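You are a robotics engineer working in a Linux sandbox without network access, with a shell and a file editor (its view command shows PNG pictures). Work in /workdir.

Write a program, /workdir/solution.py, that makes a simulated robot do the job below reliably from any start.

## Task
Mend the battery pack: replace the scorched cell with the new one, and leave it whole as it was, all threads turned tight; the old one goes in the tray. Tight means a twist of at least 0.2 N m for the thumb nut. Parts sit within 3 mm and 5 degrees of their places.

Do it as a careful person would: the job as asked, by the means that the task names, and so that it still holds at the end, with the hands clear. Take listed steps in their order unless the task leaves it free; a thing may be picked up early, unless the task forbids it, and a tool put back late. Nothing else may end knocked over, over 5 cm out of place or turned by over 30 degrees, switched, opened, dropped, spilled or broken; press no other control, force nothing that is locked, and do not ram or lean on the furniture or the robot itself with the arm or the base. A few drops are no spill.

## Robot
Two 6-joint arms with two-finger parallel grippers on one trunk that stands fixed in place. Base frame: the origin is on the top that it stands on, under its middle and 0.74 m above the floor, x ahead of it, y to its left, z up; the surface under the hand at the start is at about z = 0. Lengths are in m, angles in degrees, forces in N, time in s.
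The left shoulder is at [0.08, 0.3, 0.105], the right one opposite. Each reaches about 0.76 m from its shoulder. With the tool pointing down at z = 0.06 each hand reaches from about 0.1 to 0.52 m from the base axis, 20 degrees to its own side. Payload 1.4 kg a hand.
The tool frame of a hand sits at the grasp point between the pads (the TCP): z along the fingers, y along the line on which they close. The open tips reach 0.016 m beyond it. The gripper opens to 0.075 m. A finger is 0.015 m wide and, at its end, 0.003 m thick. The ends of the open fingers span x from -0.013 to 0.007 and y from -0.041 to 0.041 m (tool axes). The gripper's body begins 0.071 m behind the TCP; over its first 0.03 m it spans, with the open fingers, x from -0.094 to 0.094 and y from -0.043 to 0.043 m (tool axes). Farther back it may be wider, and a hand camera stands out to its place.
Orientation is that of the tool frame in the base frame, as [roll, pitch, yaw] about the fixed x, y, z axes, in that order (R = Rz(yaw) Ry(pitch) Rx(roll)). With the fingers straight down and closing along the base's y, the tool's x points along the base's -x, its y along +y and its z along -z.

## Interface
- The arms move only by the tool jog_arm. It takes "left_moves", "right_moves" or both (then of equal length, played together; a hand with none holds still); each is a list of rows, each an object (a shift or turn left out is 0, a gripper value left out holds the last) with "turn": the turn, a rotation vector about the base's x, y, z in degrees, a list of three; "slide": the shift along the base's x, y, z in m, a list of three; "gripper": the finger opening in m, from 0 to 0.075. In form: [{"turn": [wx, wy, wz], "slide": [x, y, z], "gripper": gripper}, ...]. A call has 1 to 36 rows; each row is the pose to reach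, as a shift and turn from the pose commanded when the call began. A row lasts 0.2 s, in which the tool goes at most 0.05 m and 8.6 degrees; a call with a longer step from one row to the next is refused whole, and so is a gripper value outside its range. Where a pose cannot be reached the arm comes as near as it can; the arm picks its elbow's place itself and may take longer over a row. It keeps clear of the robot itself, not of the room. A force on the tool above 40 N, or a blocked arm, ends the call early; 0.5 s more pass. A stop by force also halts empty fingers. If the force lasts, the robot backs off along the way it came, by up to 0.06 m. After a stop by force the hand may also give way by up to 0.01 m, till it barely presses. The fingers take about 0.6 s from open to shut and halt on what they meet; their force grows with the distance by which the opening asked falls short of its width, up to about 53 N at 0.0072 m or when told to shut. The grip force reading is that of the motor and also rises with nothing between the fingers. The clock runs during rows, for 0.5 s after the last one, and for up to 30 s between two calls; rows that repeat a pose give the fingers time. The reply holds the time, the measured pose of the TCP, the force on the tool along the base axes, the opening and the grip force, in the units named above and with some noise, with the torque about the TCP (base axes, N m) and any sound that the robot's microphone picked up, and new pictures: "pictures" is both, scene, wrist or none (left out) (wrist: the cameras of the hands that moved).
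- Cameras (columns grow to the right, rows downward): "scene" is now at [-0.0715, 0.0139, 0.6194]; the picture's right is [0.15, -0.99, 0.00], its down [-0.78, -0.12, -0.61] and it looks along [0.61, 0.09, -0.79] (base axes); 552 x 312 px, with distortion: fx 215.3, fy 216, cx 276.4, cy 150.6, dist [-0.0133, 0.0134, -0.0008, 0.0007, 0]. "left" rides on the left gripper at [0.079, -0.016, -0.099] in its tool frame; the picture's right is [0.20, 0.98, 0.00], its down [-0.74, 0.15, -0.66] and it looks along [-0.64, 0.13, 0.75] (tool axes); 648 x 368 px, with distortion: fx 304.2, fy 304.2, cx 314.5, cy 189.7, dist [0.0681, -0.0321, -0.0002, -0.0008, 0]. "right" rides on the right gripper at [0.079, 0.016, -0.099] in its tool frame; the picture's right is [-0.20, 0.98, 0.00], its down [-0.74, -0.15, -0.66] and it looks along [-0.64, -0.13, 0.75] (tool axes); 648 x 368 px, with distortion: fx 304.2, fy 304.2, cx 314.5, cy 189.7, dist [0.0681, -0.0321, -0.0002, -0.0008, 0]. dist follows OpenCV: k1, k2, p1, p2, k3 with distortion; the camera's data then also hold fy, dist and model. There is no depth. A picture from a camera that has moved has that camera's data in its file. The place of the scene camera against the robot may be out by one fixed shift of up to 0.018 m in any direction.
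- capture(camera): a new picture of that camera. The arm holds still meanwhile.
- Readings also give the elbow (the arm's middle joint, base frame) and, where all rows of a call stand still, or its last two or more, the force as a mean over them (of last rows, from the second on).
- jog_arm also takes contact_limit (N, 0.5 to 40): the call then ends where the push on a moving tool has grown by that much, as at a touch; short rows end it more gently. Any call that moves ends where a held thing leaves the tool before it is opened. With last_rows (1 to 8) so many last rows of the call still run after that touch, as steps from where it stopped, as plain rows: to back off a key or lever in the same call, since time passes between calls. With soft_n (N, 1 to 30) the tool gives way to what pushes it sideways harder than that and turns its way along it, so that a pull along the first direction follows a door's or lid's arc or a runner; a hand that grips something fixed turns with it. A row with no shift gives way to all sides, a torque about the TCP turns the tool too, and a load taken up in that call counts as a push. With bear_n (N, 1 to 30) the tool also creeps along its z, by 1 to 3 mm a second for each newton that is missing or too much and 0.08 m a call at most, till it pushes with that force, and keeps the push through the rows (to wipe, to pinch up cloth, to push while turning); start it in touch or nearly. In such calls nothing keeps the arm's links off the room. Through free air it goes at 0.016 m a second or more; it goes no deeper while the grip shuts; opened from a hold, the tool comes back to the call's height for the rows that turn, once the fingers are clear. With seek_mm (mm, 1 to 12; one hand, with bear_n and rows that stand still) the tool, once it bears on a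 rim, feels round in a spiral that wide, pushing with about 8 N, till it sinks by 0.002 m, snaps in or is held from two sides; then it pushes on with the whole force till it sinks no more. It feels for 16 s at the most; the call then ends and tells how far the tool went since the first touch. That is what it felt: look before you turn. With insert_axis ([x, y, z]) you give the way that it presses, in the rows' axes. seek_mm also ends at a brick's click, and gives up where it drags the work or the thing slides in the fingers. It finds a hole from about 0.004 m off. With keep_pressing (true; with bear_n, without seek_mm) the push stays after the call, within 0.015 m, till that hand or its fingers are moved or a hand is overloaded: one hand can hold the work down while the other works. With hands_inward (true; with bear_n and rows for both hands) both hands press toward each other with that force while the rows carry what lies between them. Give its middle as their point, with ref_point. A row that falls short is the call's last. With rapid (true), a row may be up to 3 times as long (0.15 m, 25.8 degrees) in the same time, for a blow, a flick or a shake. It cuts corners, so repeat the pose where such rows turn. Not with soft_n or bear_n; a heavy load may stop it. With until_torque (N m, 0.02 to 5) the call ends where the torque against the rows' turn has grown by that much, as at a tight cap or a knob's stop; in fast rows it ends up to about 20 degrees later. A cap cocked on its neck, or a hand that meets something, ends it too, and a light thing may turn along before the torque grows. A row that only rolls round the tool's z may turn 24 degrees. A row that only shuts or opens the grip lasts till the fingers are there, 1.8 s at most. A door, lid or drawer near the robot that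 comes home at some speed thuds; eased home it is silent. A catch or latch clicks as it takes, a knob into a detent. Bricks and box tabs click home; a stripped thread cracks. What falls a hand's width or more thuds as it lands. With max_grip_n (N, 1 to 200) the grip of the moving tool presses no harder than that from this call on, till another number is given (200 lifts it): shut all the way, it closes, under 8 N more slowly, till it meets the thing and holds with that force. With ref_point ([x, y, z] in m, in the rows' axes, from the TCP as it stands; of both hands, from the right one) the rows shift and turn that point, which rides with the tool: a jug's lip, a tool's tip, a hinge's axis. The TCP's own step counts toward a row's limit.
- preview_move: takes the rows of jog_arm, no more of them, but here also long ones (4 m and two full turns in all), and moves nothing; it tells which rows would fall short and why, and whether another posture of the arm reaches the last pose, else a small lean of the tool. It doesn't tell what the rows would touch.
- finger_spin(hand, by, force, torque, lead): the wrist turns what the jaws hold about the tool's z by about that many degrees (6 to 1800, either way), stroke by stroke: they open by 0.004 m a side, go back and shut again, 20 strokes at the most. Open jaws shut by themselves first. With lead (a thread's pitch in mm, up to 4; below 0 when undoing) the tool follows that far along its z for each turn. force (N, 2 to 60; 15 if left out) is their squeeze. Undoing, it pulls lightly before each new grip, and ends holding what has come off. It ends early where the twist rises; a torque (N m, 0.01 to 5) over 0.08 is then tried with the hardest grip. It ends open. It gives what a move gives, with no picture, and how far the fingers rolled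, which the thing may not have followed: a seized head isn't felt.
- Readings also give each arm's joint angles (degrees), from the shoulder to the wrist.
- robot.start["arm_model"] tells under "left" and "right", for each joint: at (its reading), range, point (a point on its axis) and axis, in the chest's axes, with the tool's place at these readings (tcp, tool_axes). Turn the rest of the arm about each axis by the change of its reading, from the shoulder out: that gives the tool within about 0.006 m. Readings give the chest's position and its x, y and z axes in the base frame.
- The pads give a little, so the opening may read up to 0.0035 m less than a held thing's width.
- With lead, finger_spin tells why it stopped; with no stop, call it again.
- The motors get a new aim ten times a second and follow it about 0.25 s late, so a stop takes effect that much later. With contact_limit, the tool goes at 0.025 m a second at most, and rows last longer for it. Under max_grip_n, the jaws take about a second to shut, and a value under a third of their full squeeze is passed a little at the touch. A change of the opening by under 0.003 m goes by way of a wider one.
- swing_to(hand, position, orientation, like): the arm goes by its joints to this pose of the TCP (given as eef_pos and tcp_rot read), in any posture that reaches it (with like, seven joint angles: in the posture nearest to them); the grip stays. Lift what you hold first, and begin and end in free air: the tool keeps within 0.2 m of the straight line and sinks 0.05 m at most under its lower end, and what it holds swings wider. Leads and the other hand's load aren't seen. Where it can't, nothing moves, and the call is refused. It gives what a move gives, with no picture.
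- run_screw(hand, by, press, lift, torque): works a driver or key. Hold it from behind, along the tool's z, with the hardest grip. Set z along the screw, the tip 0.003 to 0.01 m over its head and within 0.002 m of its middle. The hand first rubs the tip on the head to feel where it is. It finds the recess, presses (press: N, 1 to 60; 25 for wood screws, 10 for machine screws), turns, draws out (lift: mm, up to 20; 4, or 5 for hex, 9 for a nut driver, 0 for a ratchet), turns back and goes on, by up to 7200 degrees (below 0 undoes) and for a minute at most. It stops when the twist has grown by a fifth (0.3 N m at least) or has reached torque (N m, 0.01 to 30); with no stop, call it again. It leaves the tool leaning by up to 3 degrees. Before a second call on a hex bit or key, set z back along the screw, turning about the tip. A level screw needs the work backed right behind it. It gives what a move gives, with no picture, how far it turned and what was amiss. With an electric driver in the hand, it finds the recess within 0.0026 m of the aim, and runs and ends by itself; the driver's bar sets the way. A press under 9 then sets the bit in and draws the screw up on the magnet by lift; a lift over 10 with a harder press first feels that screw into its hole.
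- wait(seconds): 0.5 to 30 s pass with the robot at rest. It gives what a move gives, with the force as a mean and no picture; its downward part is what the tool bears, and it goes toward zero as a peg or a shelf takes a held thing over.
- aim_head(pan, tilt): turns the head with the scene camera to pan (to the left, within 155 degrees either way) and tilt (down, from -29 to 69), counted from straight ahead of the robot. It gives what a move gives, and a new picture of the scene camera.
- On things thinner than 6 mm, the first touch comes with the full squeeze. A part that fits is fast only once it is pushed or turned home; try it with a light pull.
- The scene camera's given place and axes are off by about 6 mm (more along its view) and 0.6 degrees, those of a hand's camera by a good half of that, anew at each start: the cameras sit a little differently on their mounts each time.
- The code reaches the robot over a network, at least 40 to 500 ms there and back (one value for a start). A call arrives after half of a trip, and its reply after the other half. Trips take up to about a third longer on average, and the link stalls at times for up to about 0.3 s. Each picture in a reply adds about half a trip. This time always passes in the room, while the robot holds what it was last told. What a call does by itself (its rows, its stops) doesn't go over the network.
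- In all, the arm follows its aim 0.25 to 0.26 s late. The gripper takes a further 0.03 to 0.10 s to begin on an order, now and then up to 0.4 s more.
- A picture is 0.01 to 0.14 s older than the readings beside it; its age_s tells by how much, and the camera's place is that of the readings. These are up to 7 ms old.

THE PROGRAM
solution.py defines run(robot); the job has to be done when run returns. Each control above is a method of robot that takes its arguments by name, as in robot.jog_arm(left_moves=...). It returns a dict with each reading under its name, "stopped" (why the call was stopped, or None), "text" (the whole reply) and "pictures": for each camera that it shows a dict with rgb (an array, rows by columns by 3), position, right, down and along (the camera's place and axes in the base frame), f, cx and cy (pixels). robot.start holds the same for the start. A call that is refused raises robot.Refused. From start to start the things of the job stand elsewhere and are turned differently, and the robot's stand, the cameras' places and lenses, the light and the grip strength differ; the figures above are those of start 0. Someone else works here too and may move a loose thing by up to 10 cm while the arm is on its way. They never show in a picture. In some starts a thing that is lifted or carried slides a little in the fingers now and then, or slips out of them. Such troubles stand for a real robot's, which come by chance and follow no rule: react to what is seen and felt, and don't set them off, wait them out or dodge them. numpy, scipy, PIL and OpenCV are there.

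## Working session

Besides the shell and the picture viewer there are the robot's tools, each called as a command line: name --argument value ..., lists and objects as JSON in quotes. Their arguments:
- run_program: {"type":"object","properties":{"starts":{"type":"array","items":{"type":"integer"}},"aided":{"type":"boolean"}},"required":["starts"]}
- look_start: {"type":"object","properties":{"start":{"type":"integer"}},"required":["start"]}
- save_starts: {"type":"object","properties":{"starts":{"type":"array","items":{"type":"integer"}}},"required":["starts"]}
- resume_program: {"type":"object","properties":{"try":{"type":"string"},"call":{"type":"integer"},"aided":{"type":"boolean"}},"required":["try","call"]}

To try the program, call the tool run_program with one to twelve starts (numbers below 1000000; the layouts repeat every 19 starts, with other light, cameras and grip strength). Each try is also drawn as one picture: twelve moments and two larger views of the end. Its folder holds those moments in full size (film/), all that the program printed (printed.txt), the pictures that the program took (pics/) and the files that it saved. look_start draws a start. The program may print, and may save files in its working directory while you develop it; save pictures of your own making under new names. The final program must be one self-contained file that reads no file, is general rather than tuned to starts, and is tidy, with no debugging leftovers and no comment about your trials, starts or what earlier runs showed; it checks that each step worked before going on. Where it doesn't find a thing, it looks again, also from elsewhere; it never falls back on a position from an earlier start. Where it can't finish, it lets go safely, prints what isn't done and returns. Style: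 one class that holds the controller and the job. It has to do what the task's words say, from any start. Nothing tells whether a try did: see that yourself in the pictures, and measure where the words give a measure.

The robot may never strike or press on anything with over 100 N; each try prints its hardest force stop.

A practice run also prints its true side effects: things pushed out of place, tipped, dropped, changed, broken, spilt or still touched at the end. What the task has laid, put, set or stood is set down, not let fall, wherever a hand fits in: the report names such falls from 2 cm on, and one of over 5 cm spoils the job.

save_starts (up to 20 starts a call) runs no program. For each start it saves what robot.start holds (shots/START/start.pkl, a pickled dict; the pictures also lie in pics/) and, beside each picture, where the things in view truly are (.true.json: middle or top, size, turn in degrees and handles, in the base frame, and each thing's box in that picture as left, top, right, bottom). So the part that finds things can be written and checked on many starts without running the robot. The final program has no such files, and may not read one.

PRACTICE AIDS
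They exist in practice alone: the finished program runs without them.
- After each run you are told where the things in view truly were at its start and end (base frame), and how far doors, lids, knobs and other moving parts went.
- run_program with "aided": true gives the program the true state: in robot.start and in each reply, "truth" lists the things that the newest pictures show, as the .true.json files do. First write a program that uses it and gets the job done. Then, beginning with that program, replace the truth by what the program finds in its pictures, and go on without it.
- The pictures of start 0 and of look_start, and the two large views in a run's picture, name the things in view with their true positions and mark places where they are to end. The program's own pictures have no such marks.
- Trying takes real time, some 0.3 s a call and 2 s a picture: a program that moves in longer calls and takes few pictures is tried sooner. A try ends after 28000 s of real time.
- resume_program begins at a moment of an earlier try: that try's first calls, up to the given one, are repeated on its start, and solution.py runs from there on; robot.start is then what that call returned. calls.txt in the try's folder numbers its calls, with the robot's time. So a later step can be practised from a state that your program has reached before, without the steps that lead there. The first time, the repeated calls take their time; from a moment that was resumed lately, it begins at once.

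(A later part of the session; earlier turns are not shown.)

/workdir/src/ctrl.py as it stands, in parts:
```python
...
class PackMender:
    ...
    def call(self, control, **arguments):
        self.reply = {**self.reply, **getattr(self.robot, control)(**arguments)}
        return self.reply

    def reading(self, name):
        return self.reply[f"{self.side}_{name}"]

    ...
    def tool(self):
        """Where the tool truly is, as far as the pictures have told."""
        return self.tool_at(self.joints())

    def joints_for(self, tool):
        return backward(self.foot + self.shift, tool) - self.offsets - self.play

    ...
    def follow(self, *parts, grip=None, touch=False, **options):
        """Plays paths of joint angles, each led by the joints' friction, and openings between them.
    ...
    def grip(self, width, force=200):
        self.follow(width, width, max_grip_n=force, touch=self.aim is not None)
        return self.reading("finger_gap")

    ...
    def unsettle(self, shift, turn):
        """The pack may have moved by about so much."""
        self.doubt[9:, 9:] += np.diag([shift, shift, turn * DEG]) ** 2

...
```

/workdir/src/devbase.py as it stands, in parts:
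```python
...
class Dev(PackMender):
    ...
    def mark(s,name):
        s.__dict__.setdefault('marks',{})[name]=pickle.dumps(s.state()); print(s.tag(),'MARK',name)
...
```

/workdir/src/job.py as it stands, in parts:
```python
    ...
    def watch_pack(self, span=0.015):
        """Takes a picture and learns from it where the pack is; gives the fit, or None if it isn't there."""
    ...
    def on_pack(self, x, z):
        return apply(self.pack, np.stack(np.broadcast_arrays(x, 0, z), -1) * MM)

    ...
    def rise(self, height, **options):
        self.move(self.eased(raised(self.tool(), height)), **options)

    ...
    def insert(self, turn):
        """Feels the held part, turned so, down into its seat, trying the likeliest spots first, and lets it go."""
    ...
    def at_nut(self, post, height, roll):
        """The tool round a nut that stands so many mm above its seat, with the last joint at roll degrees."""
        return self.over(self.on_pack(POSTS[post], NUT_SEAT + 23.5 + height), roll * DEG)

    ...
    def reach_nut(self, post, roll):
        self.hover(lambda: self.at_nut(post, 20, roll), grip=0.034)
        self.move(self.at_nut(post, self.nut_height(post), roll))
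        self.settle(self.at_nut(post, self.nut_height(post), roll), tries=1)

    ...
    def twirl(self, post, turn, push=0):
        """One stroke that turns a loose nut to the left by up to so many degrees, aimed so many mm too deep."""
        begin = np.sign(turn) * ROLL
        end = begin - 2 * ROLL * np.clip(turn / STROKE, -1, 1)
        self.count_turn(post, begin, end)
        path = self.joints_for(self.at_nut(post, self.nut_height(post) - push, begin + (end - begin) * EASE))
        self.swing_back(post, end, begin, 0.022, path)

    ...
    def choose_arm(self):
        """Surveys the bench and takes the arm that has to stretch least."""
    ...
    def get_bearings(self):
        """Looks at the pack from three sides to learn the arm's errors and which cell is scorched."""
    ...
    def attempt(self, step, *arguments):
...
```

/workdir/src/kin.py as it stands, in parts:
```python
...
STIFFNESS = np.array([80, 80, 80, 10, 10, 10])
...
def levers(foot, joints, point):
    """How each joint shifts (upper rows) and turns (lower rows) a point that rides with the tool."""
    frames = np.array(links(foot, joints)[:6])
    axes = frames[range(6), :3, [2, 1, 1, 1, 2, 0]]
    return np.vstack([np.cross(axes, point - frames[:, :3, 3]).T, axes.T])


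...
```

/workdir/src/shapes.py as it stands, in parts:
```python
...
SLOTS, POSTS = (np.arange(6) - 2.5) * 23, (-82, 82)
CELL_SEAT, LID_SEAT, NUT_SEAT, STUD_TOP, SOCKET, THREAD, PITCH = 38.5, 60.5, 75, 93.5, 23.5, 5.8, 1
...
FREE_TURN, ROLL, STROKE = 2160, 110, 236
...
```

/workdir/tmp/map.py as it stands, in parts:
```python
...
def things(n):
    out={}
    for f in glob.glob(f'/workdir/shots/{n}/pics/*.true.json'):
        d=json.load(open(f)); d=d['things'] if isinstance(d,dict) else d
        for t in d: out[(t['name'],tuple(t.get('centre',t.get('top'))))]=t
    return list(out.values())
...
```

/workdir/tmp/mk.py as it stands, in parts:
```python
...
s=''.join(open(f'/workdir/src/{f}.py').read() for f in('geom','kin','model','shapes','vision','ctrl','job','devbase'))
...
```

```bash
cd /workdir
python3 - <<'EOF'
import sys; sys.path.insert(0,'tmp')
from map import things
for n in (3,10,15,16): print(n,[ (t['centre'],t['yaw']) for t in things(n) if t['name']=='pack base'])
EOF
cat > tmp/e10.py <<'EOF'
def pressed(s,post,roll,F,spot):
    joints=s.joints_for(s.at_nut(post,0.3,np.atleast_1d(roll).astype(float))); p=s.on_pack(spot*POSTS[post],NUT_SEAT)
    return joints-F*np.array([levers(s.foot+s.shift,q+s.offsets,p)[2] for q in joints])/STIFFNESS
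def tr(s):
    s.call('capture',camera=s.side); T=s.reply.get('truth',[])
    n=[t for t in T if 'nut' in t['name']]; b=[t for t in T if 'base' in t['name'] or 'board' in t['name']]
    if b: s.byaw=b[0]['yaw']
    n=min(n,key=lambda t:np.linalg.norm(np.array(t['centre'])-s.tool()[:3,3])) if n else {'yaw':0}
    return (n['yaw']-s.byaw+180)%360-180,s.byaw
def sweep(s,post,F,spot,tag):
    s.grip(0); s.follow(np.vstack([pressed(s,post,-60,F*a,spot) for a in (.2,.4,.6,.8,1)]),touch=True); y0=tr(s)[1]; r=-60
    for r in range(-45,76,15):
        ok=s.follow(pressed(s,post,np.linspace(r-15,r,6)[1:],F,spot),touch=True); t=s.reading('ft_torque'); f=s.reading('contact_force')
        s.call('wait',seconds=0.5); t2=s.reading('ft_torque')
        rel,y=tr(s); print('>>',tag,'roll',r,'Tz',t[2],t2[2],'T',t[:2],'F',f,'rel %.0f slid %.0f'%(rel,(y-y0+180)%360-180),'z %.1f'%(s.tool()[2,3]*1000))
        if abs((y-y0+180)%360-180)>8 or not ok: break
    s.follow(np.vstack([pressed(s,post,r,F*a,spot) for a in (.8,.6,.4,.2,0)])); s.grip(0.036); s.rise(0.008); s.unsettle(0.01,8); s.watch_pack(0.04)
def job(s):
    s.choose_arm(); s.get_bearings(); s.attempt(s.bring_pack_near); s.mark('near')
    k=int(np.argmin([np.hypot(*(s.pack[:2,3]-p)) for p in PLACES]))
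    for post,(F,spot) in enumerate(VARIANTS[k]):
        s.reach_nut(post,ROLL); s.twirl(post,150); s.reach_nut(post,-60)
        sweep(s,post,F,spot,'base F%d s%.2f'%(F,spot)); s.reach_nut(post,-60)
        sweep(s,post,F,spot,'load F%d s%.2f'%(F,spot)); s.rise(0.03)
VARIANTS=[[(0,1),(25,.75)],[(25,.75),(32,.5)],[(32,.5),(32,1)],[(32,1),(32,.25)]]
EOF
python3 - <<'EOF' >> tmp/e10.py
import sys; sys.path.insert(0,'tmp')
from map import things
print('PLACES=',[[t['centre'][:2] for t in things(n) if t['name']=='pack base'][0] for n in (3,10,15,16)])
EOF
python3 tmp/mk.py tmp/e10.py
```

```text
3 [([0.347, -0.276, 0.047], -48.0)]
10 [([0.3, -0.205, 0.047], -38.0)]
15 [([0.303, -0.221, 0.047], -42.0)]
16 [([0.293, -0.233, 0.047], -94.0)]
```

run_program --starts '[3,10,15,16]' --aided true

```text
start 3: the program ran to its end; ended at 287 s after 147 calls; force stops 1, the hardest at 40 N; side effects: none; picture: runs/020_start3/film.png
truly, at the start (base frame, m): pack base middle [0.347, -0.276, 0.047], turned -48.0 degrees; cell middle [0.329, -0.14, 0.033], turned 104.0 degrees; cell spacer middle [0.347, -0.276, 0.067], turned -48.0 degrees; contact board middle [0.347, -0.276, 0.081], turned -48.0 degrees; thumb nut middle [0.292, -0.215, 0.083], turned -48.0 degrees; thumb nut middle [0.402, -0.336, 0.083], turned -48.0 degrees; pack scrap top [0.304, 0.021, 0.004], turned -45.0 degrees; tray middle [0.304, 0.021, 0.018], turned -45.0 degrees; cell holder middle [0.17, -0.028, 0.012], turned -45.0 degrees; leaflet middle [0.706, -0.157, 0.133], turned -63.0 degrees
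truly, at the end (base frame, m): pack base middle [0.308, -0.284, 0.047], turned -85.0 degrees; cell middle [0.303, -0.227, 0.038], turned -85.0 degrees; cell middle [0.307, -0.273, 0.038], turned -84.0 degrees; cell middle [0.329, -0.14, 0.033], turned 104.0 degrees; cell spacer middle [0.309, -0.284, 0.067], turned -85.0 degrees; contact board middle [0.309, -0.284, 0.081], turned -85.0 degrees; thumb nut middle [0.3, -0.202, 0.083], turned -87.0 degrees; thumb nut middle [0.316, -0.366, 0.083], turned -111.0 degrees; pack scrap top [0.304, 0.021, 0.004], turned -45.0 degrees; tray middle [0.304, 0.021, 0.018], turned -45.0 degrees; cell holder middle [0.17, -0.028, 0.012], turned -45.0 degrees; leaflet middle [0.706, -0.157, 0.133], turned -63.0 degrees

start 10: the program ran to its end; ended at 176 s after 88 calls; force stops 0; side effects: none; picture: runs/020_start10/film.png
truly, at the start (base frame, m): pack base middle [0.3, -0.205, 0.047], turned -38.0 degrees; cell middle [0.424, -0.147, 0.033], turned 142.0 degrees; cell spacer middle [0.3, -0.205, 0.067], turned -38.0 degrees; contact board middle [0.3, -0.205, 0.081], turned -38.0 degrees; thumb nut middle [0.236, -0.154, 0.083], turned -38.0 degrees; thumb nut middle [0.364, -0.256, 0.083], turned -38.0 degrees; pack scrap top [0.396, -0.014, 0.004], turned -59.0 degrees; tray middle [0.396, -0.014, 0.018], turned -59.0 degrees; cell holder middle [0.17, 0.042, 0.012], turned -45.0 degrees; leaflet middle [0.669, -0.017, 0.133], turned -48.0 degrees
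truly, at the end (base frame, m): pack base middle [0.347, -0.363, 0.047], turned 94.0 degrees; cell middle [0.352, -0.42, 0.038], turned 95.0 degrees; cell middle [0.35, -0.397, 0.038], turned 95.0 degrees; cell middle [0.348, -0.374, 0.038], turned 94.0 degrees; cell middle [0.424, -0.147, 0.033], turned 142.0 degrees; cell middle [0.344, -0.328, 0.038], turned 94.0 degrees; cell middle [0.343, -0.305, 0.038], turned 94.0 degrees; cell spacer middle [0.347, -0.363, 0.067], turned 94.0 degrees; contact board middle [0.347, -0.363, 0.081], turned 94.0 degrees; thumb nut middle [0.353, -0.444, 0.083], turned 18.0 degrees; thumb nut middle [0.341, -0.281, 0.083], turned 101.0 degrees; scorched cell middle [0.346, -0.351, 0.038], turned 94.0 degrees; pack scrap top [0.396, -0.014, 0.004], turned -59.0 degrees; tray middle [0.396, -0.014, 0.018], turned -59.0 degrees; cell holder middle [0.17, 0.042, 0.012], turned -45.0 degrees; leaflet middle [0.669, -0.017, 0.133], turned -48.0 degrees
    raise RuntimeError("the pack has shifted under the hand") | RuntimeError: the pack has shifted under the hand

start 15: the program ran to its end; ended at 179 s after 91 calls; force stops 0; side effects: none; picture: runs/020_start15/film.png
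truly, at the start (base frame, m): pack base middle [0.303, -0.221, 0.047], turned -42.0 degrees; cell middle [0.317, -0.057, 0.033], turned 15.0 degrees; cell spacer middle [0.303, -0.221, 0.067], turned -42.0 degrees; contact board middle [0.303, -0.221, 0.081], turned -42.0 degrees; thumb nut middle [0.243, -0.166, 0.083], turned -42.0 degrees; thumb nut middle [0.364, -0.276, 0.083], turned -42.0 degrees; pack scrap top [0.407, -0.159, 0.004], turned 127.0 degrees; tray middle [0.407, -0.159, 0.018], turned 127.0 degrees; cell holder middle [0.134, 0.007, 0.012], turned -45.0 degrees; leaflet middle [0.652, -0.07, 0.133], turned -44.0 degrees
truly, at the end (base frame, m): pack base middle [0.304, -0.376, 0.047], turned 71.0 degrees; cell middle [0.286, -0.43, 0.038], turned 72.0 degrees; cell middle [0.294, -0.409, 0.038], turned 72.0 degrees; cell middle [0.301, -0.387, 0.038], turned 71.0 degrees; cell middle [0.317, -0.057, 0.033], turned 15.0 degrees; cell middle [0.316, -0.343, 0.038], turned 71.0 degrees; cell middle [0.323, -0.321, 0.038], turned 71.0 degrees; cell spacer middle [0.305, -0.376, 0.067], turned 71.0 degrees; contact board middle [0.305, -0.376, 0.081], turned 71.0 degrees; thumb nut middle [0.278, -0.454, 0.083], turned -22.0 degrees; thumb nut middle [0.331, -0.298, 0.083], turned 80.0 degrees; scorched cell middle [0.308, -0.365, 0.038], turned 71.0 degrees; pack scrap top [0.407, -0.159, 0.004], turned 127.0 degrees; tray middle [0.407, -0.159, 0.018], turned 127.0 degrees; cell holder middle [0.134, 0.007, 0.012], turned -45.0 degrees; leaflet middle [0.652, -0.07, 0.133], turned -44.0 degrees
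    raise RuntimeError("the pack has shifted under the hand") | RuntimeError: the pack has shifted under the hand

start 16: the program ran to its end; ended at 246 s after 101 calls; force stops 0; side effects: pack board is still touched; picture: runs/020_start16/film.png
truly, at the start (base frame, m): pack base middle [0.293, -0.233, 0.047], turned -94.0 degrees; cell middle [0.297, -0.176, 0.038], turned -94.0 degrees; cell middle [0.295, -0.199, 0.038], turned -94.0 degrees; cell middle [0.294, -0.222, 0.038], turned -94.0 degrees; cell middle [0.427, -0.178, 0.033], turned 152.0 degrees; cell middle [0.291, -0.268, 0.038], turned -94.0 degrees; cell middle [0.289, -0.291, 0.038], turned -94.0 degrees; cell spacer middle [0.293, -0.233, 0.067], turned -94.0 degrees; contact board middle [0.293, -0.233, 0.081], turned -94.0 degrees; thumb nut middle [0.299, -0.151, 0.083], turned -94.0 degrees; thumb nut middle [0.288, -0.315, 0.083], turned -94.0 degrees; scorched cell middle [0.292, -0.245, 0.038], turned -94.0 degrees; pack scrap top [0.339, 0.057, 0.004], turned -45.0 degrees; tray middle [0.339, 0.057, 0.018], turned -45.0 degrees; cell holder middle [0.205, 0.007, 0.012], turned -45.0 degrees; leaflet middle [0.703, -0.17, 0.133], turned -53.0 degrees
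truly, at the end (base frame, m): pack base middle [0.171, -0.258, 0.047], turned -35.0 degrees; cell middle [0.124, -0.225, 0.038], turned -35.0 degrees; cell middle [0.142, -0.238, 0.038], turned -35.0 degrees; cell middle [0.161, -0.252, 0.038], turned -35.0 degrees; cell middle [0.427, -0.178, 0.033], turned 152.0 degrees; cell middle [0.199, -0.278, 0.038], turned -35.0 degrees; cell middle [0.218, -0.291, 0.038], turned -35.0 degrees; cell spacer middle [0.171, -0.258, 0.067], turned -35.0 degrees; contact board middle [0.171, -0.258, 0.081], turned -35.0 degrees; thumb nut middle [0.104, -0.211, 0.083], turned -145.0 degrees; thumb nut middle [0.238, -0.305, 0.083], turned 22.0 degrees; scorched cell middle [0.18, -0.265, 0.038], turned -35.0 degrees; pack scrap top [0.339, 0.057, 0.004], turned -45.0 degrees; tray middle [0.339, 0.057, 0.018], turned -45.0 degrees; cell holder middle [0.205, 0.007, 0.012], turned -45.0 degrees
    raise RuntimeError("the pack has shifted under the hand") | RuntimeError: the pack has shifted under the hand
```

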